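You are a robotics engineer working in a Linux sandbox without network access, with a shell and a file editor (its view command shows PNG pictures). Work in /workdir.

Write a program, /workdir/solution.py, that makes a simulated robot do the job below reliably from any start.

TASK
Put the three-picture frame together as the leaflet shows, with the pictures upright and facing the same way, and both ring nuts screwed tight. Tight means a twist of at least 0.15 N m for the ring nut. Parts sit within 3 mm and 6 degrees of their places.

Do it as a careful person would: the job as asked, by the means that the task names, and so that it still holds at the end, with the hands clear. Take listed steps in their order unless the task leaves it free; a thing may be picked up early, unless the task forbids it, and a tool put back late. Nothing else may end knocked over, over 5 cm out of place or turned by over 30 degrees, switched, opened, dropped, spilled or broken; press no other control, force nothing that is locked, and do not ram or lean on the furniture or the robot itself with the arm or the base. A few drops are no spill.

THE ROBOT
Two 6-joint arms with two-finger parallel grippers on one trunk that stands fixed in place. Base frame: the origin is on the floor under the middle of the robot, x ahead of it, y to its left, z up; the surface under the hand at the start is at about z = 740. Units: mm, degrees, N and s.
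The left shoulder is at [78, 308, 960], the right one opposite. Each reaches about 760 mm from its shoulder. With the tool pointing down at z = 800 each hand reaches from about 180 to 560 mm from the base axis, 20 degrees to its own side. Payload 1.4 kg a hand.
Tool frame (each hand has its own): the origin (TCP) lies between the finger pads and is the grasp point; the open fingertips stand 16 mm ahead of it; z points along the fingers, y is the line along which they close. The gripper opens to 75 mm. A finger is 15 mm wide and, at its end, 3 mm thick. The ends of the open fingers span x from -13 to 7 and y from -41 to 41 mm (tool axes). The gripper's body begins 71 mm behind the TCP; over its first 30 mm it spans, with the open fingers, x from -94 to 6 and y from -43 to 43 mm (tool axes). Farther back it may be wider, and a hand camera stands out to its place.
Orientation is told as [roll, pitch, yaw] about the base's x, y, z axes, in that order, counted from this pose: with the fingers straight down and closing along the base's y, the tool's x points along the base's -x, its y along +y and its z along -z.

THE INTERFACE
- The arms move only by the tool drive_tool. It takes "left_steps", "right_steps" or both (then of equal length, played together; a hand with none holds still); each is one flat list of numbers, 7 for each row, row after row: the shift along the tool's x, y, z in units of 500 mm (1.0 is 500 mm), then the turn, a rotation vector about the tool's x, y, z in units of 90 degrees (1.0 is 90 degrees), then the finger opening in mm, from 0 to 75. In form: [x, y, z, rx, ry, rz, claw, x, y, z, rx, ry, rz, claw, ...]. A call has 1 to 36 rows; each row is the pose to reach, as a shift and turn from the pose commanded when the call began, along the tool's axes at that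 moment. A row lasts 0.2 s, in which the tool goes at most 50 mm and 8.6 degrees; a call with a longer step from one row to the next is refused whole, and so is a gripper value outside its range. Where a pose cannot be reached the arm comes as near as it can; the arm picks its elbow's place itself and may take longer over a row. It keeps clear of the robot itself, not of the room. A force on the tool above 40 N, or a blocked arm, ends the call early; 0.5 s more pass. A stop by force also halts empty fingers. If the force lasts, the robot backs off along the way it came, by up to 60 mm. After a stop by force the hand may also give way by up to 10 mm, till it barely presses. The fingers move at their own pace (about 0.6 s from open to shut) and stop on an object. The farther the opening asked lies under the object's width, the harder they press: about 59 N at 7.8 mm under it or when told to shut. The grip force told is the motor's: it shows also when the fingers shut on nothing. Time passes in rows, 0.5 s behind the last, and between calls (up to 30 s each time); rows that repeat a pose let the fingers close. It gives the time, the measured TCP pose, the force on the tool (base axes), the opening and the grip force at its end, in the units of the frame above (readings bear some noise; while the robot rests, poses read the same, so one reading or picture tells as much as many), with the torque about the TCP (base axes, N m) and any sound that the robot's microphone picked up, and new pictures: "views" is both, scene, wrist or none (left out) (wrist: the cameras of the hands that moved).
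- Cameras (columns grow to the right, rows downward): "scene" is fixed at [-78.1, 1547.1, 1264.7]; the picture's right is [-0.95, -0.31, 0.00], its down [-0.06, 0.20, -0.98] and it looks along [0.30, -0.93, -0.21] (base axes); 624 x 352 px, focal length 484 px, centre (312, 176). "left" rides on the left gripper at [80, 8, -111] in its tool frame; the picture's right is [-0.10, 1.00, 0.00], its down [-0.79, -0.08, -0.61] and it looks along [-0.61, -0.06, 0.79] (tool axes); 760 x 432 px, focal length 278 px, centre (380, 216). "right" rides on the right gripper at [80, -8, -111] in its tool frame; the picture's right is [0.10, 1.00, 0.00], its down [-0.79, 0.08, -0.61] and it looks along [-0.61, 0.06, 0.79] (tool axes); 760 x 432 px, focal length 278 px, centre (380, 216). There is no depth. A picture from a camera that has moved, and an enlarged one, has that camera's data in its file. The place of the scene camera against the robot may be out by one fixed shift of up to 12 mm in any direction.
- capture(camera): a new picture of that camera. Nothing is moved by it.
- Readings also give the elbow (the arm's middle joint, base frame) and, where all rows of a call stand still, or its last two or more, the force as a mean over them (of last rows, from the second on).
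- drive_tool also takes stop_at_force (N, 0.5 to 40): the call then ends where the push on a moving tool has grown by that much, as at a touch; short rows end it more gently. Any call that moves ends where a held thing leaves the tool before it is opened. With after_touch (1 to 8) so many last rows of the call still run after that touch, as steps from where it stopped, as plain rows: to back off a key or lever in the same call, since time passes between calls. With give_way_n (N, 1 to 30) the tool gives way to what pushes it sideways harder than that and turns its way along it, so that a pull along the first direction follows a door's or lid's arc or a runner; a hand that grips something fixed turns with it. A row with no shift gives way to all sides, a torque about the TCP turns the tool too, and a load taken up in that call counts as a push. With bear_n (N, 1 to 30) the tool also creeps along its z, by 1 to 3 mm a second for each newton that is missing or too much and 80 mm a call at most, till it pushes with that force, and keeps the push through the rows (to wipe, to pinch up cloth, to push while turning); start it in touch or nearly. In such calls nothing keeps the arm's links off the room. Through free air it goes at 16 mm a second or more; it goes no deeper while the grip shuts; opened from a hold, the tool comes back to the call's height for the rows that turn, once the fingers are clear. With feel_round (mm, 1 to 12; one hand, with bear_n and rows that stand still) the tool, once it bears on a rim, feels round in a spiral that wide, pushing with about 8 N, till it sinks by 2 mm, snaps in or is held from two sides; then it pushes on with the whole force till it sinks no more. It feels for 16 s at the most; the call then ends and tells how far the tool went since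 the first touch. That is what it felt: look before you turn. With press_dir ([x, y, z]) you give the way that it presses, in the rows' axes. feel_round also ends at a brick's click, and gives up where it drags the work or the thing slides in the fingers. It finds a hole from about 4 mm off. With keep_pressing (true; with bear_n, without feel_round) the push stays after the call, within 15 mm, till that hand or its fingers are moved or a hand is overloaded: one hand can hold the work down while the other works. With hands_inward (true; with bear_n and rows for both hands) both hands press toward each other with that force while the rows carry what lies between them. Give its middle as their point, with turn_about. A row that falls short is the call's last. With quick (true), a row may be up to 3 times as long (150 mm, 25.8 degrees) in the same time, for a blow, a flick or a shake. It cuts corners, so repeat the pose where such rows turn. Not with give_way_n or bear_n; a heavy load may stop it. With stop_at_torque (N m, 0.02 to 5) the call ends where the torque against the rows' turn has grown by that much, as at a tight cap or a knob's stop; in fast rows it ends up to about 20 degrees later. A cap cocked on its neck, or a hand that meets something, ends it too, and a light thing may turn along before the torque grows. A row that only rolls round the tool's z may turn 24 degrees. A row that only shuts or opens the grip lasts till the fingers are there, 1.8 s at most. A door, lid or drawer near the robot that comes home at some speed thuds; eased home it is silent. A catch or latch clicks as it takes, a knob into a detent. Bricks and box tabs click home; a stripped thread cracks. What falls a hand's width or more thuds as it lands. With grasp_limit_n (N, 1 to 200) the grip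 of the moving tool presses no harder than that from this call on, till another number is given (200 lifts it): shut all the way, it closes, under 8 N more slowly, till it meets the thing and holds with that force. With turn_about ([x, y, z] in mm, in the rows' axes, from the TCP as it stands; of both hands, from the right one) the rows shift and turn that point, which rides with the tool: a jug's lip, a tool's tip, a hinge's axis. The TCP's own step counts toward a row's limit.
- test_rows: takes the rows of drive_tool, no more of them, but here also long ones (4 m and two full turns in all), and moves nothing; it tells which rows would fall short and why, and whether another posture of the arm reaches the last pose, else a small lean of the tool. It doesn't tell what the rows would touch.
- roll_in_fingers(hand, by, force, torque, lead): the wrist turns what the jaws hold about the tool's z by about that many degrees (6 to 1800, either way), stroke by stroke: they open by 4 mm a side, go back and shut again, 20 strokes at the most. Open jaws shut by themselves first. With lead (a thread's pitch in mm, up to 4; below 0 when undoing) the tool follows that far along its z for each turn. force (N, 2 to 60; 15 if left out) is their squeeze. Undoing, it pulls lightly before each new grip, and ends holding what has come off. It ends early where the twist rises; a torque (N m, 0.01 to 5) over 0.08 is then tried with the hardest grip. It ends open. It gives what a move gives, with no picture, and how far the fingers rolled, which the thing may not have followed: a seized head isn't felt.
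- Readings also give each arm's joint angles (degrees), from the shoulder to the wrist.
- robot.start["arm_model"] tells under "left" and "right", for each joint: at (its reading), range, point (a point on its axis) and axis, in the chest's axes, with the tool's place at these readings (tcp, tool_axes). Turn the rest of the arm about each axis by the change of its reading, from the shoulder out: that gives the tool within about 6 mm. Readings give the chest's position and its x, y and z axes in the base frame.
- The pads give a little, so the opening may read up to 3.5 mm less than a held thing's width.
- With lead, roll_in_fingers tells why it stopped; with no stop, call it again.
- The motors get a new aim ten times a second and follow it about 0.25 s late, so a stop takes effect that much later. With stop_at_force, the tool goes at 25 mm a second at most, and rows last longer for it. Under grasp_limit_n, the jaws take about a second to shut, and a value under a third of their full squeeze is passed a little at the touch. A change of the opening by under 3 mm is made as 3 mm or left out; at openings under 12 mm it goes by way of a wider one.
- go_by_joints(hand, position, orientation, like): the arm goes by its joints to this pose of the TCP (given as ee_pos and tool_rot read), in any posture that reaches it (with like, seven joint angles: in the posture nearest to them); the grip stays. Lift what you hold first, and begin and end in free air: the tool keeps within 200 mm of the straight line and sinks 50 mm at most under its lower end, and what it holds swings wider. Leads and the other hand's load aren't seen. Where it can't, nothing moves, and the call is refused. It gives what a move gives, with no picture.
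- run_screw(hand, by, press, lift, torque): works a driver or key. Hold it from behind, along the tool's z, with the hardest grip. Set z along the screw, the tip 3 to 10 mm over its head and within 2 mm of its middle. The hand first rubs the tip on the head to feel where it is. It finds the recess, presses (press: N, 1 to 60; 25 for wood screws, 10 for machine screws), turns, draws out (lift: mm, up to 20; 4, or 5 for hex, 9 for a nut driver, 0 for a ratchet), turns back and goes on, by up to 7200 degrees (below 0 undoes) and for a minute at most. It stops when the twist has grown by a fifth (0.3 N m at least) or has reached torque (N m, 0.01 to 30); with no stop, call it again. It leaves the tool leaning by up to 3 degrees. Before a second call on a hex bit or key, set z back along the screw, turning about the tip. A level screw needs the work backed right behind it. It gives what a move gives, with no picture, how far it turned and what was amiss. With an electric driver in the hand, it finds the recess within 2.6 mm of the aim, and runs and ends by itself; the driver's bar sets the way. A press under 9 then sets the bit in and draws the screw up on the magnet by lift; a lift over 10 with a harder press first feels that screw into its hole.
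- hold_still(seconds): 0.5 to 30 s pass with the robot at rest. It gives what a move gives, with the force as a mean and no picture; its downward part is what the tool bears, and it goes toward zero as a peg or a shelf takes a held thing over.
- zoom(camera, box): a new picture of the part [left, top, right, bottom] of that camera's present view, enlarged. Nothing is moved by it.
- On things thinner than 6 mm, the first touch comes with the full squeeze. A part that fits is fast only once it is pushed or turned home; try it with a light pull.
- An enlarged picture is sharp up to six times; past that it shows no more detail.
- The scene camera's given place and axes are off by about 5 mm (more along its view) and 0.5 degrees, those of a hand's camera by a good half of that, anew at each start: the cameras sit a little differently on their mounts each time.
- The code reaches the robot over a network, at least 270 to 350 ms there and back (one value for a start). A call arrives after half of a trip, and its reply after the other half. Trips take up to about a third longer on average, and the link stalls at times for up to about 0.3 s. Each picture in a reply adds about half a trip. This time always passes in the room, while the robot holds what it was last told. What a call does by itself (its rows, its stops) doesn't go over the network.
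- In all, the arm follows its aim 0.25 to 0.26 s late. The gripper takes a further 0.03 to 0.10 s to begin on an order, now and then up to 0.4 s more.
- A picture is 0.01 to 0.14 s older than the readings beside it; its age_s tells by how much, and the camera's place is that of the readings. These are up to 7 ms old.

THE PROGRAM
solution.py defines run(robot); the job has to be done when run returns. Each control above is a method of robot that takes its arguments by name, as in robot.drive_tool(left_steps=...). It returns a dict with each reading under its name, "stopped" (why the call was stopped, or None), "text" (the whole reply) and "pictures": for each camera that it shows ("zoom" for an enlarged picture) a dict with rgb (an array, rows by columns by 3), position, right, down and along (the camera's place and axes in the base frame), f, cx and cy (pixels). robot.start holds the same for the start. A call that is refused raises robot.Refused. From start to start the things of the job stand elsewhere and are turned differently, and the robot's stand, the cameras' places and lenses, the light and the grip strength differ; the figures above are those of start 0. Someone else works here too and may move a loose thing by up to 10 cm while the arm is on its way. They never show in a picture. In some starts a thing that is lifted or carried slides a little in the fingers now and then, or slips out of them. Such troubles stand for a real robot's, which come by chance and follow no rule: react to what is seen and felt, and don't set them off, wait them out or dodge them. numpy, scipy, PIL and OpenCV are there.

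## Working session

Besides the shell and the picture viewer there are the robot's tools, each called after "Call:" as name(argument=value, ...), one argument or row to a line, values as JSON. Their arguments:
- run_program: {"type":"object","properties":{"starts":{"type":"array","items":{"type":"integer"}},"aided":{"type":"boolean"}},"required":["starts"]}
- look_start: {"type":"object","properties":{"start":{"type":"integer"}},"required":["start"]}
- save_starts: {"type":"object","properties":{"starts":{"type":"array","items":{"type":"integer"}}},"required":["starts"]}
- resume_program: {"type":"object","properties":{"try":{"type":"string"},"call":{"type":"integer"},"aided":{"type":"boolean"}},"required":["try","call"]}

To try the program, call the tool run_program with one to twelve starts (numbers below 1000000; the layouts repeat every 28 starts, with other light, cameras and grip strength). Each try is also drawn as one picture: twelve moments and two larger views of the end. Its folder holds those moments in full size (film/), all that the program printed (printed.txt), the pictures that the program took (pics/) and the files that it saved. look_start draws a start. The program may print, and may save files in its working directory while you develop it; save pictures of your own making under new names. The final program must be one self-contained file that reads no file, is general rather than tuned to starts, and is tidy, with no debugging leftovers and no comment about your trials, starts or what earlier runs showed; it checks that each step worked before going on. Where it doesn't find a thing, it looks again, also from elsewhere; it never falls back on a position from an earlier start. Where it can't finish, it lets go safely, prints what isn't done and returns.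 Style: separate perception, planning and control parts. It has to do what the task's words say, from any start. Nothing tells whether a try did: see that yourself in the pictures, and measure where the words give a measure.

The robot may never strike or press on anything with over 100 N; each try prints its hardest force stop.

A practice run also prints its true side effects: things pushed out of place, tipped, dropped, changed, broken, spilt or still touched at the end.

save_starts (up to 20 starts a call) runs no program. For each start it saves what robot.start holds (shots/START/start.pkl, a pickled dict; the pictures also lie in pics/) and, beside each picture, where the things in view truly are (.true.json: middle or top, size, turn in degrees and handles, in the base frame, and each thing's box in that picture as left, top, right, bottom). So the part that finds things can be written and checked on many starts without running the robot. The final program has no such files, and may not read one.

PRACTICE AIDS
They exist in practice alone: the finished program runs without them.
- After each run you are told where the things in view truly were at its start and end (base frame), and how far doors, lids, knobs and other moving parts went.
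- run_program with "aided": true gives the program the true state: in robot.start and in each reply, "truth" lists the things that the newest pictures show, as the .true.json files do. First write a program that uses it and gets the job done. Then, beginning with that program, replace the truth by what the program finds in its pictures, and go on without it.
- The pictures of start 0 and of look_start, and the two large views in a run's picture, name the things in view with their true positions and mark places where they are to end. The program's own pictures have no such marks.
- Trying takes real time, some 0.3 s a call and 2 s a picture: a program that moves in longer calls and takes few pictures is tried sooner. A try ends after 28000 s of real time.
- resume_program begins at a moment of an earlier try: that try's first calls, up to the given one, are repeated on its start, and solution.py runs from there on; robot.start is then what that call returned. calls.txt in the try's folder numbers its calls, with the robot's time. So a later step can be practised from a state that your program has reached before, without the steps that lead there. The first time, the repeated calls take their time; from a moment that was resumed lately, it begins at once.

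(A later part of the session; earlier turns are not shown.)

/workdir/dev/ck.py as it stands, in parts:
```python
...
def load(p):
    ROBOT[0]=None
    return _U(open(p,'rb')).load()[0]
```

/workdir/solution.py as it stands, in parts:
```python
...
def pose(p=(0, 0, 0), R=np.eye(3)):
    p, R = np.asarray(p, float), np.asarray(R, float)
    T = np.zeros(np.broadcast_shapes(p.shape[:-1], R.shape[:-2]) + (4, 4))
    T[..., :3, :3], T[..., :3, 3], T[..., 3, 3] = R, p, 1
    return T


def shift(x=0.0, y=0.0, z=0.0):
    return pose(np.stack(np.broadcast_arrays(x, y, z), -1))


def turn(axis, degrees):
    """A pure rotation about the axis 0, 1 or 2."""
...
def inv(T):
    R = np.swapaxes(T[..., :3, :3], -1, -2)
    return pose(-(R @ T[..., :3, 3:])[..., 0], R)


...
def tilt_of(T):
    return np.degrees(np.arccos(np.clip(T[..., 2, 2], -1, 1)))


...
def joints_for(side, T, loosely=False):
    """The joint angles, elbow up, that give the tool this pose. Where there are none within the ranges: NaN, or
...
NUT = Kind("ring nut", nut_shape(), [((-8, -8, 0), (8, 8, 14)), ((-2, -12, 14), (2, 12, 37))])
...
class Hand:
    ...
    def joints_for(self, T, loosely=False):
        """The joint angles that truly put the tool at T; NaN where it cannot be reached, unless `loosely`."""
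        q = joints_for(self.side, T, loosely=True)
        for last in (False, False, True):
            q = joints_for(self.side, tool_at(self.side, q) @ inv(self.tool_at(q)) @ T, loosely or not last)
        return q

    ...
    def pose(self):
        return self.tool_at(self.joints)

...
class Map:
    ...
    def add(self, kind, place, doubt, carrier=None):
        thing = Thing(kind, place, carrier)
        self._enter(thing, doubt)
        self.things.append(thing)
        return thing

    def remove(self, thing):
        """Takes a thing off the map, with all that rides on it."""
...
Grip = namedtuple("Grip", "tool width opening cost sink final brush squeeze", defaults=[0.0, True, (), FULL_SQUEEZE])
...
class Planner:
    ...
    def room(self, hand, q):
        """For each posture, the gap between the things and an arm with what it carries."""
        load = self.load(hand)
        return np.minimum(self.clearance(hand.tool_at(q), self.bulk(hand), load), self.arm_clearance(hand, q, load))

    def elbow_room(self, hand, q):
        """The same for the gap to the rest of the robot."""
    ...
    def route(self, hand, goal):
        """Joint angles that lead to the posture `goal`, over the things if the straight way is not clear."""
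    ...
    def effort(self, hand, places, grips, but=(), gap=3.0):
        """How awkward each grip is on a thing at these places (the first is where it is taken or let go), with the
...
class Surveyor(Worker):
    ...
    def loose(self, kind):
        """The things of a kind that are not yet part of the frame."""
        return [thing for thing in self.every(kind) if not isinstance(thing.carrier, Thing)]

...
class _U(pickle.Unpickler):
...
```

```bash
cd /workdir && W=200 ./nt 063_start206 | grep -n 'TROUBLE\|CRASH\|STOP\|KEY\|ROUTE\|DONE\|^move\|^take\|^D v.*ring' | tail -42 | cut -c1-220; sed -n 1,247p src/p60_plan.py
```

```text
472:D v1127 l ring nut score 0.27 LOST sup [0.51 0.50 0.47] 44 at 631,316 tilt 25 dz 7 true 467
473:D v1131 l ring nut score 0.43  sup [0.73 0.49 0.49] 24 at 634,334 tilt 36 dz -1 true 484
474:D v1132 l ring nut score 0.43  sup [0.58 0.55 0.54] 34 at 634,334 tilt 38 dz 2 true 484
475:D v1133 l ring nut score 0.42 LOST sup [0.36 0.32 0.27] 38 at 628,250 tilt 11 dz 3 true 404
476:D v1134 l ring nut score 0.25  sup [0.68 0.59 0.57] 26 at 628,313 tilt 36 dz 1 true 463
477:D v1135 l ring nut score 0.25  sup [0.55 0.55 0.54] 44 at 628,313 tilt 40 dz 17 true 463
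484:D v1175 r ring nut score 0.49  sup [0.81 0.80 0.79] 48 at 571,-170 tilt 11 dz -3 true 7
485:D v1186 r ring nut score 0.55  sup [0.80 0.80 0.80] 52 at 580,-170 tilt 10 dz -1 true 16
486:D v1187 r ring nut score 0.55  sup [0.80 0.79 0.79] 52 at 580,-170 tilt 77 dz 4 true 16
487:move ring nut 0.94 right lean 75 16.00 [366.97 -51.48 752.61] False
489:take ring nut right miss [3.17 -2.24 -1.43 -0.02 0.14 -0.15] width 15.20
490:ROUTE short 11.51
491:TROUBLE c886 the right arm has no clear way 
492:ROUTE short 11.55
493:TROUBLE c888 the right arm has no clear way 
503:D v1234 l ring nut score 0.50 LOST sup [0.34 0.31 0.31] 30 at 436,406 tilt 21 dz -4 true 527
504:D v1235 l ring nut score 0.46 LOST sup [0.30 0.29 0.27] 45 at 433,319 tilt 7 dz 1 true 440
505:D v1236 l ring nut score 0.41 LOST sup [0.48 0.37 0.36] 30 at 634,325 tilt 20 dz 3 true 476
506:D v1237 l ring nut score 0.41  sup [0.55 0.51 0.49] 37 at 634,325 tilt 45 dz 5 true 476
507:D v1238 l ring nut score 0.36 LOST sup [0.30 0.28 0.27] 46 at 421,301 tilt 10 dz 1 true 423
508:D v1239 l ring nut score 0.32 LOST sup [0.38 0.35 0.35] 19 at 433,385 tilt 7 dz -3 true 506
509:D v1240 l ring nut score 0.29 LOST sup [0.41 0.39 0.39] 40 at 631,274 tilt 4 dz 3 true 428
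511:D v1244 l ring nut score 0.48  sup [0.57 0.46 0.46] 25 at 634,328 tilt 28 dz 0 true 479
512:D v1245 l ring nut score 0.48  sup [0.63 0.55 0.47] 21 at 634,328 tilt 23 dz 2 true 479
513:D v1246 l ring nut score 0.34 LOST sup [0.53 0.53 0.52] 33 at 631,307 tilt 31 dz 12 true 458
514:D v1247 l ring nut score 0.34 LOST sup [0.51 0.43 0.42] 42 at 631,307 tilt 27 dz 10 true 458
515:D v1248 l ring nut score 0.34 LOST sup [0.31 0.24 0.22] 29 at 637,412 tilt 6 dz 0 true 559
516:D v1249 l ring nut score 0.28 LOST sup [0.41 0.28 0.25] 35 at 637,349 tilt 20 dz -2 true 500
517:D v1253 l ring nut score 0.34  sup [0.73 0.45 0.45] 24 at 637,337 tilt 36 dz -1 true 488
518:D v1254 l ring nut score 0.34  sup [0.56 0.51 0.46] 35 at 637,337 tilt 35 dz 2 true 488
519:D v1255 l ring nut score 0.33 LOST sup [0.32 0.22 0.22] 41 at 628,250 tilt 7 dz 1 true 404
520:D v1256 l ring nut score 0.31  sup [0.60 0.41 0.25] 29 at 631,283 tilt 38 dz 1 true 436
521:D v1257 l ring nut score 0.31  sup [0.63 0.61 0.59] 31 at 631,283 tilt 30 dz 13 true 436
528:D v1297 r ring nut score 0.63  sup [0.79 0.79 0.79] 48 at 577,-173 tilt 11 dz -1 true 11
529:D v1298 r ring nut score 0.63  sup [0.84 0.83 0.83] 48 at 577,-173 tilt 77 dz 3 true 11
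530:D v1309 r ring nut score 0.61  sup [0.81 0.81 0.81] 52 at 583,-170 tilt 10 dz -1 true 17
531:move ring nut 0.94 right lean 75 16.00 [366.95 -51.46 752.54] False
533:take ring nut right miss [3.54 -2.86 -0.83 0.19 0.26 -0.04] width 15.20
534:ROUTE short 18.93
535:TROUBLE c945 the right arm has no clear way 
536:ROUTE short 18.73
537:TROUBLE c947 the right arm has no clear way 
# ======================================================================================================================
# Planning: clearance, routes and viewpoints
# ======================================================================================================================

class Trouble(Exception):
    """A step cannot go on as planned."""


FULL_SQUEEZE, TURNING_SQUEEZE, LIGHT_SQUEEZE = 200, 30, 22
# The tool's pose on a thing, the thing's width there, the opening to come with, and how awkward the grip is.
# Only a `final` grip can bring the thing to its goal. The fingers go `sink` mm lower than told, may touch the
# kinds `brush`, and press with no more than `squeeze` N.
Grip = namedtuple("Grip", "tool width opening cost sink final brush squeeze", defaults=[0.0, True, (), FULL_SQUEEZE])
Move = namedtuple("Move", "cost hand grip place final")

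TRUNK = np.array([((-300, -440, 0), (160, 440, 880)), ((-300, -380, 0), (115, 380, 1100))], float)
# By the number of the link: boxes that enclose an arm, and balls that stand for its forearm and its wrist's motors.
ARM_BOXES = {1: np.array([((-45, -45, -45), (45, 45, 309))], float),
             2: np.array([((-45, -45, -45), (290, 45, 105))], float),
             3: np.array([((-40, -38, -112), (108, 38, -36))], float),
             6: np.array([((-94, -62, -260), (110, 62, -50)), ((-60, -50, -50), (8, 50, 16))], float)}
ARM_BALLS = {2: np.array([(x, 0, 55, 45) for x in (60, 130, 190, 245)], float), 3: np.array([(73, 0, -74, 46)], float)}


def box_distance(points, boxes):
    """How far points lie outside the nearest box; below zero inside one."""
    flat = np.ascontiguousarray(points.reshape(-1, 3).T)[:, None]
    beyond = np.maximum(boxes[:, 0].T[..., None] - flat, flat - boxes[:, 1].T[..., None])
    distances = np.linalg.norm(np.maximum(beyond, 0), axis=0) + np.minimum(beyond.max(0), 0)
    return distances.min(0).reshape(points.shape[:-1])


def strain(q):
    """How near a posture is to a straight elbow or to the end of a joint's range; infinite where there is none."""
    room = np.minimum(q - JOINT_RANGES[0], JOINT_RANGES[1] - q) / (15, 15, 45, 15, 15, 12)
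    return np.nan_to_num(np.square(np.maximum(1 - room, 0)).sum(-1), nan=np.inf)


def stance(thing):
    """The pose that grips are counted from. A lying nut may have rolled about its axis, but the fingers stay level."""
    T = thing.pose
    return T @ turn(2, np.degrees(np.arctan2(-T[2, 1], -T[2, 0]))) if thing.kind is NUT and tilt_of(T) > 45 else T


def joint_path(side, corners, length=32.0, degrees=6.0):
    """Joint angles, row by row, along straight joint-space legs; the tool starts and stops softly."""
    fine = np.concatenate([np.linspace(a, b, 40)[bool(k):] for k, (a, b) in enumerate(zip(corners, corners[1:]))])
    steps = offset(tool_at(side, fine[:-1]), tool_at(side, fine[1:]))
    rows = np.r_[0, np.cumsum((np.linalg.norm(steps.reshape(-1, 2, 3), axis=2) / (length, degrees)).max(1))]
    pace = np.ones(int(rows[-1]) + 3)
    pace[[0, -1]], pace[[1, -2]] = 0.3, 0.7
    marks = np.cumsum(pace) / pace.sum() * rows[-1]
    return np.stack([np.interp(marks, rows, column) for column in fine.T], 1)


class Planner:
    """Finds poses and routes that are within reach and clear of everything on the map."""
    DETOUR = 0.45

    def __init__(self, world):
        self.world = world

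    def clearance(self, T, balls, but=()):
        """For each pose, the gap between balls that ride on it and the table and the things. What a hand holds
        is about to move, and counts as larger."""
        points = np.ascontiguousarray(apply(T, balls[:, :3]).reshape(-1, 3).T)
        gap, radii = points[2] - TABLE + FLOOR_GIVE, np.resize(balls[:, 3], points.shape[1])
        for thing in self.world.things:
            if thing not in but:
                back, kind = inv(thing.pose), thing.kind
                local = back[:3, :3] @ points + back[:3, 3:]
                near = (np.abs(local - kind.middle[:, None]) - kind.half[:, None]).max(0) < radii + 65
                if near.any():
                    growth = 25 * isinstance(thing.carrier, Hand)
                    gap[near] = np.minimum(gap[near], box_distance(local[:, near].T, kind.bounds) - growth)
        return (gap - radii).reshape(*T.shape[:-2], -1).min(-1)

    def arm_clearance(self, hand, q, but=()):
        poses = hand.links(q)
        return np.min([self.clearance(poses[..., k, :, :], balls, but) for k, balls in ARM_BALLS.items()], 0)

    def load(self, hand):
        return [thing for thing in self.world.things if thing.carrier is hand]

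    def bulk(self, hand):
        """The balls of a hand and of what it carries."""
        loads = [np.c_[apply(thing.place, thing.kind.balls[:, :3]), thing.kind.balls[:, 3]]
                 for thing in self.load(hand)]
        return np.concatenate([gripper_balls(hand.opening)] + loads)

    def room(self, hand, q):
        """For each posture, the gap between the things and an arm with what it carries."""
        load = self.load(hand)
        return np.minimum(self.clearance(hand.tool_at(q), self.bulk(hand), load), self.arm_clearance(hand, q, load))

    def elbow_room(self, hand, q):
        """The same for the gap to the rest of the robot."""
        poses, balls = hand.links(q), {6: self.bulk(hand)[::3], **ARM_BALLS}
        points = np.concatenate([apply(poses[:, k], some[:, :3]) for k, some in balls.items()], 1)
        other = next(other for other in self.world.hands.values() if other is not hand)
        theirs = other.links(other.joints)
        gaps = [box_distance(apply(inv(theirs[k]), points), boxes) for k, boxes in ARM_BOXES.items()]
        gaps.append(box_distance(points, TRUNK))
        gaps[-1][:, len(balls[6]):] = np.inf
        return (np.min(gaps, 0) - np.concatenate(list(balls.values()))[:, 3]).min(1)

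    def raised(self, hand, q, height):
        """Postures that take the tool straight up, and draw it in toward the shoulder where it has to be."""
        T = tool_at(hand.side, q)
        inward = unit((shoulder(hand.side) - T[:3, 3]) * (1, 1, 0))
        for drawn in (0, 0.3, 0.6, 1.0):
            rises = np.outer(np.linspace(0, height, 1 + height // 25), drawn * inward + EZ)
            way = joints_for(hand.side, pose(rises) @ T)
            if np.isfinite(way).all():
                return [q, *way[1:]]
        return [q]

    def route(self, hand, goal):
        """Joint angles that lead to the posture `goal`, over the things if the straight way is not clear."""
        if not np.isfinite(goal).all():
            raise Trouble(f"the {hand.side} arm cannot reach")
        start, options = hand.joints, []
        ends = np.minimum(self.room(hand, np.array([start, goal])), 20)
        apart = min(self.elbow_room(hand, start[None])[0] - 2, 15)
        for first, last in sorted(itertools.product((0, 50, 100, 150), repeat=2), key=sum):
            corners = self.raised(hand, start, first) + self.raised(hand, goal, last)[::-1]
            probe = joint_path(hand.side, corners, 8.0, 3.0)
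            poses = hand.tool_at(probe)
            aside = [np.linalg.norm(poses[:, :2, 3] - poses[k, :2, 3], axis=1) + np.abs(probe - probe[k])[:, 4:].max(1)
                     for k in (0, -1)]
            wanted = np.minimum(np.minimum(ends[0] + 0.3 * aside[0], ends[1] + 0.3 * aside[1]) - 2, 20)
            wanted -= 20 * (aside[0] < 5)
            short = max((wanted - self.room(hand, probe)).max(), (apart - self.elbow_room(hand, probe[::3])).max())
            if short <= 0:
                return joint_path(hand.side, corners)
            options.append((short, corners))
        short, corners = min(options, key=lambda option: option[0])
        note('ROUTE short', short)
        if short > 10:
            raise Trouble(f"the {hand.side} arm has no clear way")
        return joint_path(hand.side, corners)

    def viewpoint(self, hand, points, distance, wanted, room=25.0, unlike=None):
        """A posture in which the camera sees some points past the fingers, looking along `wanted` if it can, and
        well away from the direction `unlike`."""
        points = np.reshape(points, (-1, 3))
        middle, ray = points.mean(0), unit(np.array([-0.36, 0, 1]))
        azimuth = np.degrees(np.arctan2(*(middle - shoulder(hand.side))[1::-1]))
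        swing, lean, roll, far = lattice(range(-90, 91, 30), range(-10, 71, 10), range(-90, 91, 30), (1.0, 1.25, 1.6)).T
        R = turn(2, azimuth + swing) @ turn(1, -lean) @ turn(2, roll) @ FINGERS_DOWN
        poses = pose(middle) @ R @ pose(-hand.mount[:3, 3] - np.outer(distance * far, ray))
        q, seen = hand.joints_for(poses), apply(inv(poses @ hand.mount), points)
        fingers = (inv(hand.mount), gripper_boxes(hand.opening), 2.0)
        lost = hidden(seen.reshape(-1, 3), [fingers]).reshape(len(poses), -1)
        lost |= (np.abs(seen[..., :2]) > seen[..., 2:] * (1.3, 0.73)).any(-1)
        cost = 0.5 * strain(q) + np.abs(q - hand.joints).max(1) / 150 + 2 * (far - 1) + 4 * lost.mean(1)
        sights = R[:, :3, :3] @ ray
        cost += 3 * (1 - (sights @ unit(np.atleast_2d(wanted)).T).max(1))
        if unlike is not None:
            cost += 30 * np.maximum(sights @ unit(unlike) - 0.9, 0)
        screens = [(hand.camera @ place, boxes, grow) for place, boxes, grow in self.world.blockers(hand, hand)]
        order = np.argsort(cost)[:np.isfinite(cost).sum()]
        for some in (order[k:k + 60] for k in range(0, len(order), 60)):
            for k in some[(self.room(hand, q[some]) > room) & (self.elbow_room(hand, q[some]) > 40)]:
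                back = inv(poses[k] @ hand.mount)
                sight = apply(back, [middle])
                if not hidden(sight - 30 * unit(sight), [(back @ T, boxes, grow) for T, boxes, grow in screens])[0]:
                    return q[k]
        raise Trouble(f"the {hand.side} camera cannot be brought there")

    def effort(self, hand, places, grips, but=(), gap=3.0):
        """How awkward each grip is on a thing at these places (the first is where it is taken or let go), with the
        hand's way in and way up; infinite where it is impossible."""
        tools = stack([places])[None] @ stack([grip.tool for grip in grips])[:, None]
        ways = np.concatenate([tools[:, :1] @ shift(z=-45), tools, shift(z=25) @ tools[:, -1:]], 1)
        q = hand.joints_for(ways)
        strains = strain(q)
        cost = strains.mean(1) + 3 * strains[:, 1:-1].max(1)
        sorts = [(grip.opening, grip.width, grip.brush) for grip in grips]
        for sort in {sort for sort, value in zip(sorts, cost) if np.isfinite(value)}:
            some = np.isfinite(cost) & [other == sort for other in sorts]
            wide, narrow = gripper_balls(sort[0]), gripper_balls(sort[1] + 6)
            ignored = [*but, *(thing for thing in self.world.things if thing.kind in sort[2])]
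            room = np.c_[self.clearance(ways[some, :2], wide, ignored), self.clearance(ways[some, 1:], narrow, ignored),
                         self.arm_clearance(hand, q[some], but) - 8,
                         (box_distance(apply(ways[some], wide[:, :3]), TRUNK) - wide[:, 3]).min(-1) - 12].min(1)
            cost[some] += np.where(room < gap, np.inf, 0.2 * np.exp((gap - np.maximum(room, gap)) / 5))
        return cost

    def next_move(self, thing, grips, goals, spots=(), shunned=()):
        """The first move on the easiest way to one of the goals, by way of spots on the table where that is needed:
        the cost of the whole way, the hand, the grip, and where to put the thing. Tool poses near the shunned
        ones have failed before."""
        hands = list(self.world.hands.values())
        own = [thing] + [rider for rider in self.world.things if rider.carrier is thing]

        def efforts(places, but):
            return np.array([[self.effort(hand, place, grips, but) for hand in hands] for place in places])

        def prices(place):
            tools = place @ stack([grip.tool for grip in grips])
            wariness = sum(0.5 * np.exp(-np.square(offset(tool, tools) / 20).sum(1)) for tool in shunned)
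            return np.array([grip.cost for grip in grips]) + wariness

        here = efforts([stance(thing)], [thing])[0] + prices(stance(thing))
        keep = [k for k, grip in enumerate(grips) if grip.final or k in np.argsort(here.min(0))[:12]]
        grips, here = [grips[k] for k in keep], here[:, keep]
        barred = np.array([0 if grip.final else np.inf for grip in grips])
        places, there, rest = list(goals), efforts(goals, own) + barred, np.zeros(len(goals))
        if (here + there).min() > self.DETOUR and len(spots):
            places, there = places + list(spots), np.concatenate([there, efforts(spots, own)])
            rest = np.r_[rest, np.full(len(spots), np.inf)]
            retake = there[len(goals):] + np.array([prices(spot) for spot in spots])[:, None] + barred + self.DETOUR
            for _ in range(3):
                rest[len(goals):] = (retake + (there + rest[:, None, None]).min(0)).min((1, 2))
        total = here + there + rest[:, None, None]
        place, hand, grip = np.unravel_index(total.argmin(), total.shape)
        return Move(total.min(), hands[hand], grips[grip], stack([places[place]])[0], place < len(goals))

    def best_drag(self, nut, grips, length=55.0):
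        """The hand, the hook and the level way that leave a lying nut, trailing by its ring, easiest to grip."""
        hands, hooks, options = list(self.world.hands.values()), ring_hooks(), []
        rest = pose(apply(LYING, RING) * (-1, -1, 0)) @ LYING
        ground, outline = stance(nut) @ inv(rest), ring_of(ring_of(circle(12, 16), 4), 0)
        for heading in range(0, 360, 30):
            way = length * turn(2, heading)[:3, 0]
            path = pose(np.outer(np.linspace(0, 1, 20), way))
            trailing = pose(ground[:3, 3] + 0.9 * way) @ turn(2, heading) @ rest
            after = min((self.effort(hand, trailing, grips, [nut]) + [grip.cost for grip in grips]).min()
                        for hand in hands)
            rubbing = np.mean(self.clearance(path @ ground, outline, [nut]) < 0)
            for hand in hands:
                costs = self.effort(hand, path[::6] @ stance(nut), hooks, [nut], 1.0) + [hook.cost for hook in hooks]
                options.append((costs.min() + min(after, 3) + 5 * rubbing, hand, hooks[costs.argmin()], way))
                note('   drag', heading, hand.side, costs.min(), after, rubbing, 180 - tilt_of(nut.pose @ hooks[costs.argmin()].tool))
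        cost, hand, hook, way = min(options, key=lambda option: option[0])
        if not np.isfinite(cost):
            raise Trouble("the ring nut is out of reach")
        return hand, hook, way

    def easiest(self, thing, grip, places, costs):
        """The easiest of some places, which have their own costs, for a thing as it has come to lie in the fingers."""
        grip = grip._replace(tool=inv(thing.place))
        efforts = [self.effort(thing.carrier, place, [grip], [thing], 1.0)[0] for place in places]
        return stack([places[np.argmin(np.minimum(efforts, 3) + costs)]])[0]
```

```bash
cd /workdir && W=200 ./nt 063_start206 > /tmp/l206.txt; grep -n 'TROUBLE\|CRASH\|STOP\|KEY\|ROUTE\|DONE\|^move\|^take' /tmp/l206.txt | tail -42 | cut -c1-200; ls runs/063_start206 | head -40; grep -n . runs/063_start206/calls.txt | sed -n '1,3p' | cut -c1-200
```

```text
222:move ring nut 0.28 left lean 73 24.00 [472.50 -120.97 868.00] True
224:take ring nut left miss [-1.73 -1.52 -0.15 0.20 0.26 0.10] width 22.90
226:STOP 486 stopped in row 1 (left hand): the held thing left the tool; the commanded pose is now the measured one
227:KEY 486 heard thud
228:TROUBLE c487 the left arm was stopped: stopped in row 1 (left hand): the held thing left the tool; the commanded pose is now the measured one 
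274:move ring nut 1.03 left lean 93 16.00 [368.78 90.21 751.51] False
277:take ring nut left miss [-0.16 -1.90 -2.03 0.67 -0.14 0.14] width 14.40
279:move ring nut 0.28 left lean 73 24.00 [474.58 -120.63 868.00] True
281:take ring nut left miss [-1.25 0.70 -0.43 -0.25 -0.07 -0.23] width 23.30
294:DONE c601 t1054 putting on the right ring nut
319:DONE c679 t1299 running down the right ring nut
351:move ring nut 1.10 right lean 76 17.88 [370.06 -50.78 751.12] False
353:take ring nut right miss [2.39 0.38 -0.59 0.10 0.10 0.26] width 14.80
354:ROUTE short 11.41
355:TROUBLE c706 the right arm has no clear way 
356:ROUTE short 11.26
357:TROUBLE c708 the right arm has no clear way 
358:ROUTE short 0.26
395:move ring nut 1.04 right lean 75 16.00 [369.71 -50.78 751.05] False
397:take ring nut right miss [5.11 -1.48 -0.98 0.37 0.64 0.05] width 15.20
398:ROUTE short 17.55
399:TROUBLE c764 the right arm has no clear way 
400:ROUTE short 17.48
401:TROUBLE c766 the right arm has no clear way 
443:move ring nut 1.06 right lean 75 16.00 [369.73 -50.76 750.93] False
445:take ring nut right miss [2.80 -1.79 -0.48 -0.28 0.12 -0.08] width 14.80
446:ROUTE short 23.82
447:TROUBLE c827 the right arm has no clear way 
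448:ROUTE short 23.84
449:TROUBLE c829 the right arm has no clear way 
487:move ring nut 0.94 right lean 75 16.00 [366.97 -51.48 752.61] False
489:take ring nut right miss [3.17 -2.24 -1.43 -0.02 0.14 -0.15] width 15.20
490:ROUTE short 11.51
491:TROUBLE c886 the right arm has no clear way 
492:ROUTE short 11.55
493:TROUBLE c888 the right arm has no clear way 
531:move ring nut 0.94 right lean 75 16.00 [366.95 -51.46 752.54] False
533:take ring nut right miss [3.54 -2.86 -0.83 0.19 0.26 -0.04] width 15.20
534:ROUTE short 18.93
535:TROUBLE c945 the right arm has no clear way 
536:ROUTE short 18.73
537:TROUBLE c947 the right arm has no clear way 
c125.pkl
c158.pkl
c189.pkl
c278.pkl
c320.pkl
c388.pkl
c451.pkl
c50.pkl
c601.pkl
c679.pkl
c78.pkl
calls.txt
film
film.png
log.pkl
notes.txt
pics
printed.txt
solution.py
views.pkl
1:1 1.4 s go_by_joints
2:2 2.5 s go_by_joints
3:3 5.7 s drive_tool
```

View /workdir/runs/063_start206/film.png

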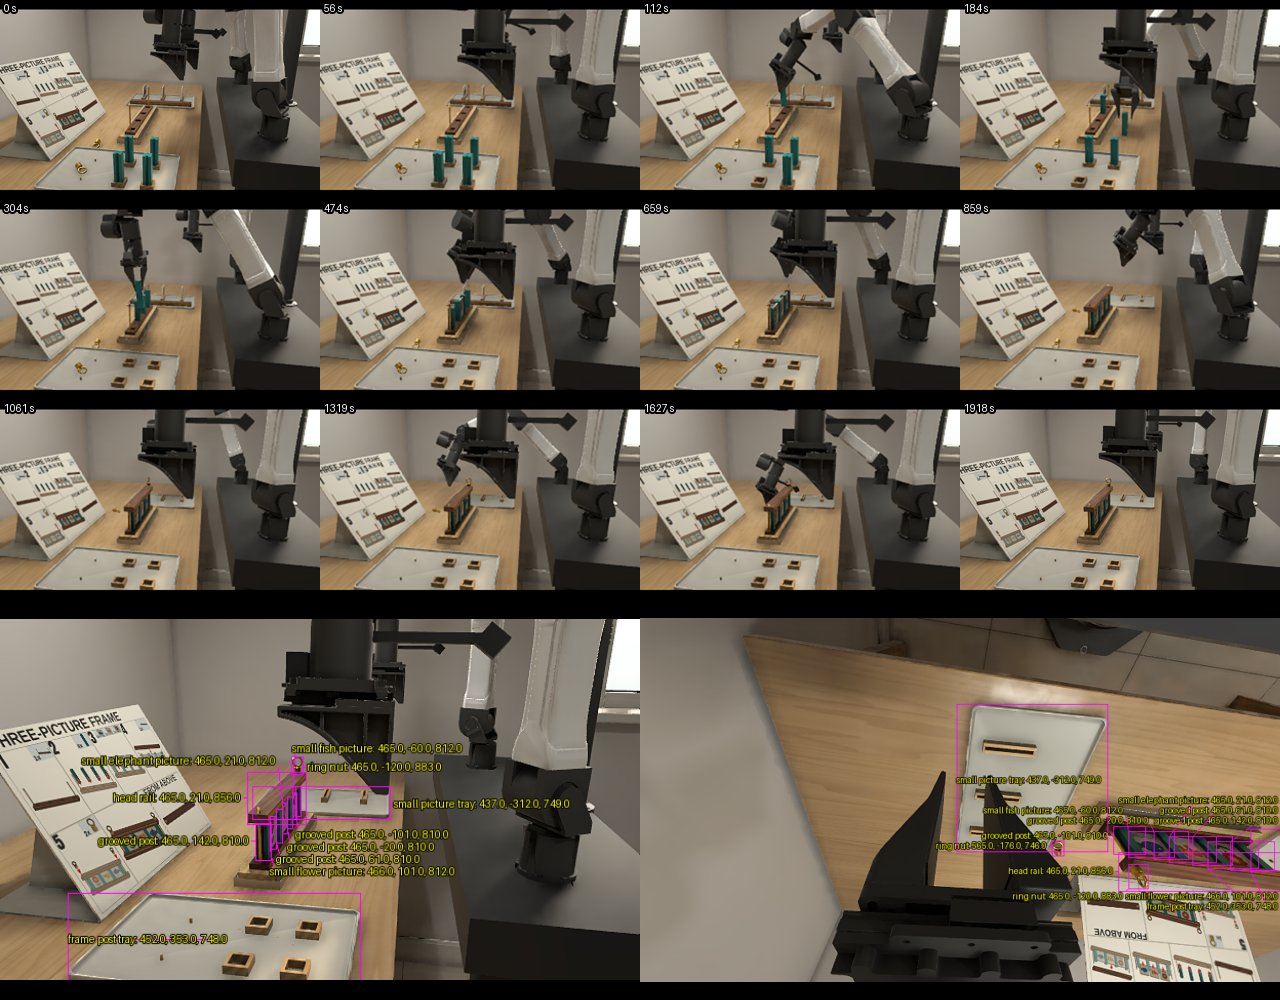

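```bash
cd /workdir && cat src/dev_base.py src/dev_full.py | cut -c1-260; sed -n 348,358p /tmp/l206.txt; grep -n 'def restore' -A14 src/dev_truth.py | cut -c1-220; grep -n 'def checkpoint' -A10 src/dev_truth.py | cut -c1-220
```

```text
import pickle, traceback, time
np.set_printoptions(precision=2, suppress=True, linewidth=200)
VIEWS = []; NOTES = []
def note(*a):
    NOTES.append(' '.join(str(x) for x in a))
_fit = Eye.fit
def fit_logged(self, shot, body, shape=None, *a, **k):
    seen, _, doubt = self.world.expect(body, self.hand); bl = self.world.blockers(self.hand, body); t0 = time.process_time()
    f = _fit(self, shot, body, shape, *a, **k)
    name = 'fingers' if isinstance(body, Hand) else body.kind.name
    if not hasattr(shot, 'jpg'): shot.jpg = cv2.imencode('.jpg', shot.rgb[..., ::-1], [1, 97, cv2.IMWRITE_JPEG_SAMPLING_FACTOR, cv2.IMWRITE_JPEG_SAMPLING_FACTOR_444])[1]
    VIEWS.append(dict(jpg=shot.jpg, f=shot.f, cx=shot.centre[0] + .5, cy=shot.centre[1] + .5, name=name, side=self.hand.side, expected=seen, doubt=doubt, blockers=bl,
                      seen=f.seen, support=f.support, found=f.found, opening=self.hand.opening, camera=self.hand.camera, reading=self.hand.reading.copy(), call=CALLS[0]))
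    note('  v%d' % (len(VIEWS) - 1), self.hand.side[0], name, 'z%.1f' % (shot.f / 278), 'sup %.2f' % f.support, f.pieces, '' if f.found else 'LOST', offset(seen, f.seen), 'sd', np.sqrt(np.diag(doubt)).round(1), '%.1fs' % (time.process_time() - t0))
    return f
Eye.fit = fit_logged
CALLS = [0]; TRUTH = {}
_call = Link.call
def call_logged(self, control, **k):
    CALLS[0] += 1
    r = _call(self, control, **k)
    if r.get('truth'): TRUTH['last'] = r['truth']
    if r.get('stopped'): note('STOP', CALLS[0], r['stopped'][:110])
    for key in r:
        if not key.startswith(('left_', 'right_', 'chest', 'time', 'text', 'head pan', 'truth', 'pictures', 'stopped')) and 'allow' not in key and key != 'taken' and control != 'zoom': note('KEY', CALLS[0], key, str(r[key])[:150])
    return r
Link.call = call_logged
def dump():
    pickle.dump(VIEWS, open('views.pkl', 'wb')); open('notes.txt', 'w').write('\n'.join(NOTES) + '\n')
def truths(robot):
    T = {}
    for t in robot.start['truth']: T.setdefault(t['name'], []).append(t)
    return T
def true_pose(t, kind, sign=1):
    return pose(t['centre']) @ turn(2, t['yaw'] + 90) @ turn(1, sign * t['tilt']) @ pose(-kind.middle)

_run = run
def step_done(job, name):
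    note('DONE c%d' % CALLS[0], 't%d' % LOG[-1]['t'], name); checkpoint(job, 'c%d' % CALLS[0]); NOTES.pop(); dump_notes()
def on_trouble(job): pass
def dump_notes(): open('notes.txt', 'w').write('\n'.join(NOTES) + '\n')
def run(robot):
    try: _run(robot)
    except Exception: traceback.print_exc(); note('CRASH', traceback.format_exc()[-300:])
    finally: dump()
  hook -1.00 [0.61 -1.25 0.92]
  dragged [-47.63 -27.50 0.00] [-44.13 -29.12 -0.59]
D v822 r ring nut score 0.64  sup [0.81 0.81 0.56] 50 at 589,-134 tilt 9 dz -3 true 17
move ring nut 1.10 right lean 76 17.88 [370.06 -50.78 751.12] False
  near [-0.52 1.12 0.20 -0.01 -0.33 0.19]
take ring nut right miss [2.39 0.38 -0.59 0.10 0.10 0.26] width 14.80
ROUTE short 11.41
TROUBLE c706 the right arm has no clear way 
ROUTE short 11.26
TROUBLE c708 the right arm has no clear way 
ROUTE short 0.26
52:def restore(robot, blob):
53-    import io, base64, zlib
54-    ROBOT[0] = robot; w, CALLS[0] = _U(io.BytesIO(zlib.decompress(base64.b64decode(blob)))).load(); return w
55-SCORE = [0]
56-NAMES = {'foot rail': 'foot rail', 'leaflet': 'leaflet', 'tray': 'tray', 'head rail': 'head rail', 'post': 'grooved post', 'picture': ' picture', 'ring nut': 'ring nut'}
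57-def note_discovery(hand, kind, shot, ground, fit, fits, seen, blockers):
58-    shot.jpg = cv2.imencode('.jpg', shot.rgb[..., ::-1], [1, 97, cv2.IMWRITE_JPEG_SAMPLING_FACTOR, cv2.IMWRITE_JPEG_SAMPLING_FACTOR_444])[1]
59-    VIEWS.append(dict(jpg=shot.jpg, f=shot.f, cx=shot.centre[0] + .5, cy=shot.centre[1] + .5, name=kind.name, side=hand.side, expected=inv(hand.camera) @ ground @ CLUES[kind].rests[0], doubt=np.eye(6), blockers=blocke
60-                      seen=fit.seen, support=fit.support, found=True, opening=hand.opening, camera=hand.camera, reading=hand.reading.copy(), call=CALLS[0], ground=ground))
61-    tr = [t for t in TRUTH.get('last', []) if t['name'].endswith(NAMES[kind.name])]
62-    t = min(tr, key=lambda t: np.hypot(*(ground[:2, 3] - t['centre'][:2]))) if tr else None
63-    note('D v%d' % (len(VIEWS) - 1), hand.side[0], kind.name, 'score %.2f' % SCORE[0], '' if fit.found else 'LOST', 'sup', np.sort([f.support for f in fits])[::-1][:3], fit.pieces, 'at %d,%d' % tuple(ground[:2, 3]),
64-         'tilt %.0f' % tilt_of(seen), 'dz %.0f' % (seen[2, 3] - ground[2, 3]), 'true %.0f' % np.hypot(*(ground[:2, 3] - t['centre'][:2])) if t else '')
65-ALL = {}
66-_call2 = Link.call
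49:def checkpoint(w, name):
50-    ROBOT[0] = w.link.robot; note('CHECKPOINT', name, 'call', CALLS[0])
51-    with open(name + '.pkl', 'wb') as f: _P(f).dump((w, CALLS[0]))
52-def restore(robot, blob):
53-    import io, base64, zlib
54-    ROBOT[0] = robot; w, CALLS[0] = _U(io.BytesIO(zlib.decompress(base64.b64decode(blob)))).load(); return w
55-SCORE = [0]
56-NAMES = {'foot rail': 'foot rail', 'leaflet': 'leaflet', 'tray': 'tray', 'head rail': 'head rail', 'post': 'grooved post', 'picture': ' picture', 'ring nut': 'ring nut'}
57-def note_discovery(hand, kind, shot, ground, fit, fits, seen, blockers):
58-    shot.jpg = cv2.imencode('.jpg', shot.rgb[..., ::-1], [1, 97, cv2.IMWRITE_JPEG_SAMPLING_FACTOR, cv2.IMWRITE_JPEG_SAMPLING_FACTOR_444])[1]
59-    VIEWS.append(dict(jpg=shot.jpg, f=shot.f, cx=shot.centre[0] + .5, cy=shot.centre[1] + .5, name=kind.name, side=hand.side, expected=inv(hand.camera) @ ground @ CLUES[kind].rests[0], doubt=np.eye(6), blockers=blocke
```

```bash
cd /workdir && sed -n 1,48p src/dev_truth.py | cut -c1-200; ls dev | tr '\n' ' '
```

```text
LOG = []
_send = Arm.send
def send_logged(self, poses, jaws=None, **options):
    r = _send(self, poses, jaws, **options); s = self.side
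    LOG.append(dict(call=CALLS[0], side=s, cmd=self.commanded.copy(), q=self.hand.reading.copy(), F=r[s + '_force'], M=r[s + '_moment'], w=r[s + '_grip_width'], g=r[s + '_gripper_force'], t=r['time'])
    return r
Arm.send = send_logged
_dump = dump
def dump():
    _dump(); pickle.dump(LOG, open('log.pkl', 'wb'))
np.set_printoptions(formatter={'float_kind': lambda x: '%.2f' % x})
def note(*a): NOTES.append(' '.join('%.2f' % x if isinstance(x, float) else str(x) for x in a))
def truth_survey(w):
    seen = {}
    for h in w.hands: w.park(h); w.calibrate(h)
    for h in w.hands:
        for x, y in ((450, 260), (520, 60)):
            w.go(h, w.planner.viewpoint(h, np.array([x, -SENSE[h.side] * y, 750.]), 400, room=150)); w.eyes[h].shoot()
            for t in TRUTH['last']: seen[t['name'], tuple(t['centre'])] = t
        w.park(h)
    W = w.world; w.posts, w.nuts, w.cards, w.trays = [], [], {}, []
    for (n, c), t in seen.items():
        if n == 'foot rail': w.foot = W.add(FOOT, shift(c[0], c[1], RAIL_TOP), spread(2, 2, .3, .1, .1, .5))
        flat = spread(2, 2, .3, .3, .3, 3)
        if n == 'grooved post': w.posts.append(W.add(POST, true_pose(t, POST), flat)); W.add(COLLAR, np.eye(4), 1e-4 * np.eye(6), w.posts[-1])
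        if n.endswith('picture'): w.cards[n.split()[1]] = o = W.add(CARD, true_pose(t, CARD), flat); W.add(STAND, np.eye(4), 1e-4 * np.eye(6), o)
        if n == 'head rail': w.head = W.add(HEAD, true_pose(t, HEAD) @ turn(2, 0), flat)
        if n == 'ring nut': w.nuts.append(W.add(NUT, true_pose(t, NUT, -1) @ turn(2, 180), spread([2] * 3, [4] * 3)))
        if n.endswith('tray'): w.trays.append(W.add(TRAY, shift(c[0], c[1], TABLE) @ turn(2, t['yaw'] + 90), np.eye(6)))
        if n == 'frame post tray':
            for y in (-40, 50): W.add(PEG, shift(70, y, 5), np.eye(6), w.trays[-1])
        if n == 'picture frame leaflet': W.add(Kind('leaflet', None, [((-70, -215, 0), (70, 215, 270))]), shift(c[0], c[1], TABLE) @ turn(2, t['yaw'] + 90), np.eye(6))
def truth_of(name, near):
    c = [t for t in TRUTH.get('last', []) if t['name'] == name]
    t = min(c, key=lambda t: np.linalg.norm(np.array(t['centre']) - near)) if c else None
    return t and (t['centre'], t['yaw'], t['tilt'])
import copy
class _P(pickle.Pickler):
    def persistent_id(self, o):
        if isinstance(o, Kind): return ('kind', o.name, o.bounds)
        if o is ROBOT[0]: return ('robot',)
        if isinstance(o, type) and globals().get(o.__name__) is o: return ('class', o.__name__)
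class _U(pickle.Unpickler):
    def persistent_load(self, p):
        if p[0] == 'robot': return ROBOT[0]
        if p[0] == 'class': return globals()[p[1]]
        return next((k for k in globals().values() if isinstance(k, Kind) and k.name == p[1]), None) or Kind(p[1], None, p[2])
ROBOT = [None]
after.py arm0.py big.py body.py ck.py clue.py comb.py crop.py cue0.py cue1.py e1.py e2.py e3.py e4.py e5.py flings.py full.py headbias.py headview.py honest.py kin.py lag.py lay.py nutgrips.py nutplan.py nutplan2.py obs.pkl off1.py off2.py off3.py off4.py p_fit.py p_geom.py pecks.py plan.py plan2.py pnp.pkl pnp.txt reach.py reach2.py ringpos.py ringw.py slides.py slips.py sub.py t1.py t10.py t11.py t12.py t13.py t13b.py t2.py t3.py t4.py t5.py t6.py t7.py t8.py t9.py tr.py trimstat.py twists.py unused.py 
```

```bash
cd /workdir && cat dev/ck.py | cut -c1-200; cat > dev/route1.py <<'E'
import sys; sys.path.insert(0,'/workdir')
import pickle, solution as S
from solution import *
job, _ = S._U(open('runs/063_start206/c679.pkl','rb')).load()
L = pickle.load(open('runs/063_start206/log.pkl','rb'))
V = pickle.load(open('runs/063_start206/views.pkl','rb'))
w = job.world; h = job.right
for call in (706, 764, 827):
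    e = [l for l in L if l['call'] <= call and l['side']=='right'][-1]
    el = [l for l in L if l['call'] <= call and l['side']=='left'][-1]
    h.reading = e['q']; h.opening = e['w']; job.left.reading = el['q']
    v = [v for v in V if v['call'] <= call and v['name']=='ring nut'][-1]
    for n in job.loose(NUT): w.remove(n)
    nut = w.add(NUT, inv(h.pose) @ h.camera @ v['seen'], np.eye(6), h)
    print('start q', h.joints, 'tool', h.pose[:3,3], 'left', job.left.pose[:3,3])
    grip = Grip(inv(nut.place), 16, 26, 0)
    for yaw in range(0, 360, 45):
        place = shift(370, -50.8, 751) @ turn(2, yaw)
        goal = h.joints_for(shift(z=20) @ place @ inv(nut.place))
        if np.isfinite(goal).all():
            S.NOTES.clear()
            try: job.planner.route(h, goal); r = 'ok'
            except Trouble: r = 'fail'
            print(yaw, goal, r, S.NOTES, 'effort', job.planner.effort(h, place, [grip], [nut], 1.0), 'elbow', job.planner.elbow_room(h, goal[None]), 'room', job.planner.room(h, np.array([h.joints, goal])))
E
python3 dev/route1.py
```

```text
import sys; _a=sys.argv; sys.argv=['x']
exec(open('/workdir/solution.py').read())
sys.argv=_a
def load(p):
    ROBOT[0]=None
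    return _U(open(p,'rb')).load()[0]
start q [16.80 57.19 67.64 28.93 89.44 4.79] tool [586.69 -135.97 779.80] left [266.22 434.68 1001.03]
90 [11.86 68.80 88.46 52.58 17.27 61.69] fail ['ROUTE short 13.46'] effort [inf] elbow [192.20] room [15.97 -40.00]
315 [66.20 59.67 109.58 11.94 161.46 -87.63] fail ['ROUTE short 59.89'] effort [inf] elbow [-47.34] room [15.97 -29.41]
start q [14.89 53.40 75.30 25.39 90.52 5.22] tool [575.22 -161.01 778.25] left [265.87 433.21 1000.28]
90 [11.46 61.81 107.62 14.12 13.15 88.89] fail ['ROUTE short 21.36'] effort [inf] elbow [180.74] room [23.07 -32.74]
315 [65.90 69.31 88.62 51.42 160.97 -58.81] fail ['ROUTE short 44.12'] effort [inf] elbow [-31.54] room [23.07 -34.71]
start q [13.23 53.06 75.79 25.80 82.29 -9.52] tool [573.23 -164.51 778.64] left [265.18 432.27 998.84]
90 [11.70 67.01 94.58 40.77 14.88 69.53] fail ['ROUTE short 23.78'] effort [inf] elbow [187.83] room [21.22 -38.65]
315 [66.12 63.65 101.65 26.92 162.27 -76.40] fail ['ROUTE short 48.17'] effort [inf] elbow [-41.84] room [21.22 -34.35]
```

```bash
cd /workdir && sed -i 's/place = shift(370, -50.8, 751) @ turn(2, yaw)/place = shift(370, -50.8, 740) @ turn(2, yaw) @ LYING/; s/range(0, 360, 45)/range(0, 360, 15)/' dev/route1.py && cat >> dev/route1.py <<'E'
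    print('in hand', nut.place, 'lean', 180 - tilt_of(inv(nut.place)))
E
python3 dev/route1.py | cut -c1-200; grep -n '^LYING\|^RING\|^BARREL\|^FLOOR_GIVE' solution.py
```

```text
start q [16.80 57.19 67.64 28.93 89.44 4.79] tool [586.69 -135.97 779.80] left [266.22 434.68 1001.03]
135 [46.99 61.87 62.30 82.09 117.61 100.42] fail ['ROUTE short 11.20'] effort [inf] elbow [107.32] room [15.97 4.12]
150 [49.07 55.23 74.50 69.00 122.40 86.36] ok ['ROUTE short 9.10'] effort [inf] elbow [75.39] room [15.97 15.74]
165 [50.67 48.39 87.08 53.83 125.48 70.39] ok ['ROUTE short 1.36'] effort [inf] elbow [51.12] room [15.97 21.29]
180 [51.63 41.77 99.49 37.16 126.25 52.81] ok [] effort [inf] elbow [36.19] room [15.97 21.29]
195 [51.78 35.92 111.04 20.33 124.20 34.53] ok [] effort [inf] elbow [31.60] room [15.97 21.29]
210 [50.96 31.24 121.02 5.06 119.16 16.65] ok [] effort [inf] elbow [37.67] room [15.97 21.29]
225 [49.05 27.83 128.93 -7.21 111.37 -0.14] ok [] effort [inf] elbow [53.98] room [15.97 21.29]
240 [46.04 25.59 134.50 -15.52 101.34 -15.86] ok [] effort [inf] elbow [79.43] room [15.97 21.29]
255 [42.13 24.34 137.51 -19.28 89.88 -31.04] ok [] effort [inf] elbow [90.41] room [15.97 21.29]
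270 [37.76 24.03 137.76 -18.07 78.02 -46.44] ok [] effort [inf] elbow [105.88] room [15.97 21.29]
285 [33.53 24.78 135.08 -11.60 66.98 -62.91] ok [] effort [inf] elbow [127.07] room [15.97 21.29]
300 [29.96 26.90 129.39 -0.01 58.03 -81.13] ok ['ROUTE short 1.44'] effort [inf] elbow [137.42] room [15.97 21.29]
315 [27.39 30.74 120.86 15.74 52.24 -101.10] ok ['ROUTE short 9.09'] effort [inf] elbow [144.10] room [15.97 11.05]
in hand [[0.27 0.10 0.96 -9.36]
 [0.37 -0.93 -0.00 0.09]
 [0.89 0.35 -0.29 12.91]
 [0.00 0.00 0.00 1.00]] lean 73.35539284777305
start q [14.89 53.40 75.30 25.39 90.52 5.22] tool [575.22 -161.01 778.25] left [265.87 433.21 1000.28]
120 [44.97 56.13 70.72 75.67 112.85 111.52] fail ['ROUTE short 29.55'] effort [inf] elbow [133.06] room [23.07 11.34]
135 [46.61 51.25 79.49 65.33 117.09 97.39] fail ['ROUTE short 18.08'] effort [0.19] elbow [98.32] room [23.07 14.62]
150 [47.86 45.96 89.04 53.15 119.79 81.87] fail ['ROUTE short 15.77'] effort [0.17] elbow [69.70] room [23.07 20.51]
165 [48.59 40.67 98.75 39.79 120.52 65.17] fail ['ROUTE short 14.14'] effort [0.17] elbow [49.13] room [23.07 22.97]
180 [48.68 35.82 107.99 26.27 118.92 47.89] fail ['ROUTE short 10.67'] effort [0.17] elbow [38.03] room [23.07 22.97]
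195 [48.05 31.76 116.13 13.86 114.89 30.76] ok ['ROUTE short 7.82'] effort [0.19] elbow [37.14] room [23.07 22.97]
210 [46.63 28.65 122.73 3.70 108.62 14.26] ok ['ROUTE short 4.51'] effort [0.17] elbow [46.54] room [23.07 22.97]
225 [44.46 26.49 127.48 -3.41 100.55 -1.50] ok ['ROUTE short 2.10'] effort [0.23] elbow [65.58] room [23.07 22.97]
240 [41.68 25.24 130.20 -6.97 91.29 -16.82] ok ['ROUTE short 0.74'] effort [0.30] elbow [92.96] room [23.07 22.97]
255 [38.56 24.90 130.72 -6.68 81.63 -32.19] ok ['ROUTE short 0.50'] effort [0.32] elbow [124.96] room [23.07 22.97]
270 [35.45 25.51 128.96 -2.39 72.46 -48.17] ok ['ROUTE short 1.55'] effort [0.26] elbow [140.94] room [23.07 22.97]
285 [32.71 27.23 124.88 5.77 64.68 -65.20] ok ['ROUTE short 4.36'] effort [0.18] elbow [151.20] room [23.07 22.97]
300 [30.59 30.20 118.62 17.25 59.09 -83.39] ok ['ROUTE short 8.48'] effort [0.17] elbow [151.15] room [23.07 22.97]
315 [29.22 34.38 110.56 30.84 56.22 -102.24] fail ['ROUTE short 14.18'] effort [inf] elbow [154.30] room [23.07 15.57]
in hand [[0.25 0.06 0.97 -8.38]
 [0.22 -0.98 0.00 0.05]
 [0.94 0.21 -0.26 12.59]
 [0.00 0.00 0.00 1.00]] lean 75.13322555948318
start q [13.23 53.06 75.79 25.80 82.29 -9.52] tool [573.23 -164.51 778.64] left [265.18 432.27 998.84]
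135 [46.29 57.38 69.44 75.29 117.18 98.64] fail ['ROUTE short 23.87'] effort [inf] elbow [106.74] room [21.22 7.27]
150 [48.06 51.57 79.98 62.91 121.17 83.99] fail ['ROUTE short 19.32'] effort [inf] elbow [76.53] room [21.22 14.23]
165 [49.36 45.55 91.02 48.71 123.34 67.77] fail ['ROUTE short 17.10'] effort [inf] elbow [53.92] room [21.22 22.32]
180 [50.07 39.78 101.89 33.53 123.20 50.42] fail ['ROUTE short 14.67'] effort [inf] elbow [40.44] room [21.22 22.32]
195 [50.03 34.72 111.90 18.69 120.44 32.78] fail ['ROUTE short 11.52'] effort [inf] elbow [37.02] room [21.22 22.32]
210 [49.13 30.67 120.45 5.65 115.05 15.68] ok ['ROUTE short 8.10'] effort [inf] elbow [43.89] room [21.22 22.32]
225 [47.30 27.70 127.14 -4.48 107.33 -0.51] ok ['ROUTE short 4.67'] effort [inf] elbow [60.58] room [21.22 22.32]
240 [44.59 25.72 131.72 -10.98 97.82 -15.92] ok ['ROUTE short 2.07'] effort [inf] elbow [85.95] room [21.22 22.32]
255 [41.21 24.65 134.01 -13.37 87.27 -31.04] ok ['ROUTE short 0.58'] effort [inf] elbow [105.06] room [21.22 22.32]
270 [37.51 24.51 133.82 -11.33 76.61 -46.54] ok ['ROUTE short 0.64'] effort [inf] elbow [119.68] room [21.22 22.32]
285 [33.96 25.44 131.01 -4.68 66.89 -63.11] ok ['ROUTE short 2.54'] effort [inf] elbow [139.11] room [21.22 22.32]
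300 [30.97 27.69 125.54 6.35 59.18 -81.21] ok ['ROUTE short 6.39'] effort [inf] elbow [140.57] room [21.22 22.32]
315 [28.80 31.46 117.66 20.77 54.36 -100.69] fail ['ROUTE short 11.58'] effort [inf] elbow [145.18] room [21.22 16.13]
in hand [[0.25 0.08 0.96 -6.21]
 [0.31 -0.95 -0.00 0.06]
 [0.92 0.30 -0.27 11.48]
 [0.00 0.00 0.00 1.00]] lean 74.51939962326163
509:FLOOR_GIVE = 4.5
519:RING, RING_WIDTH, RING_THICKNESS = np.array([0, 0, 25.2]), 24.0, 4.0
520:BARREL, BARREL_WIDTH = np.array([0, 0, 6.0]), 16.0
667:LYING_TILT = 105
668:LYING = shift(z=11.15) @ turn(1, LYING_TILT)
669:LYING_POSTS = shift(-43, 0, 9.5) @ turn(1, 90) @ turn(2, np.array([0, 90]))
```

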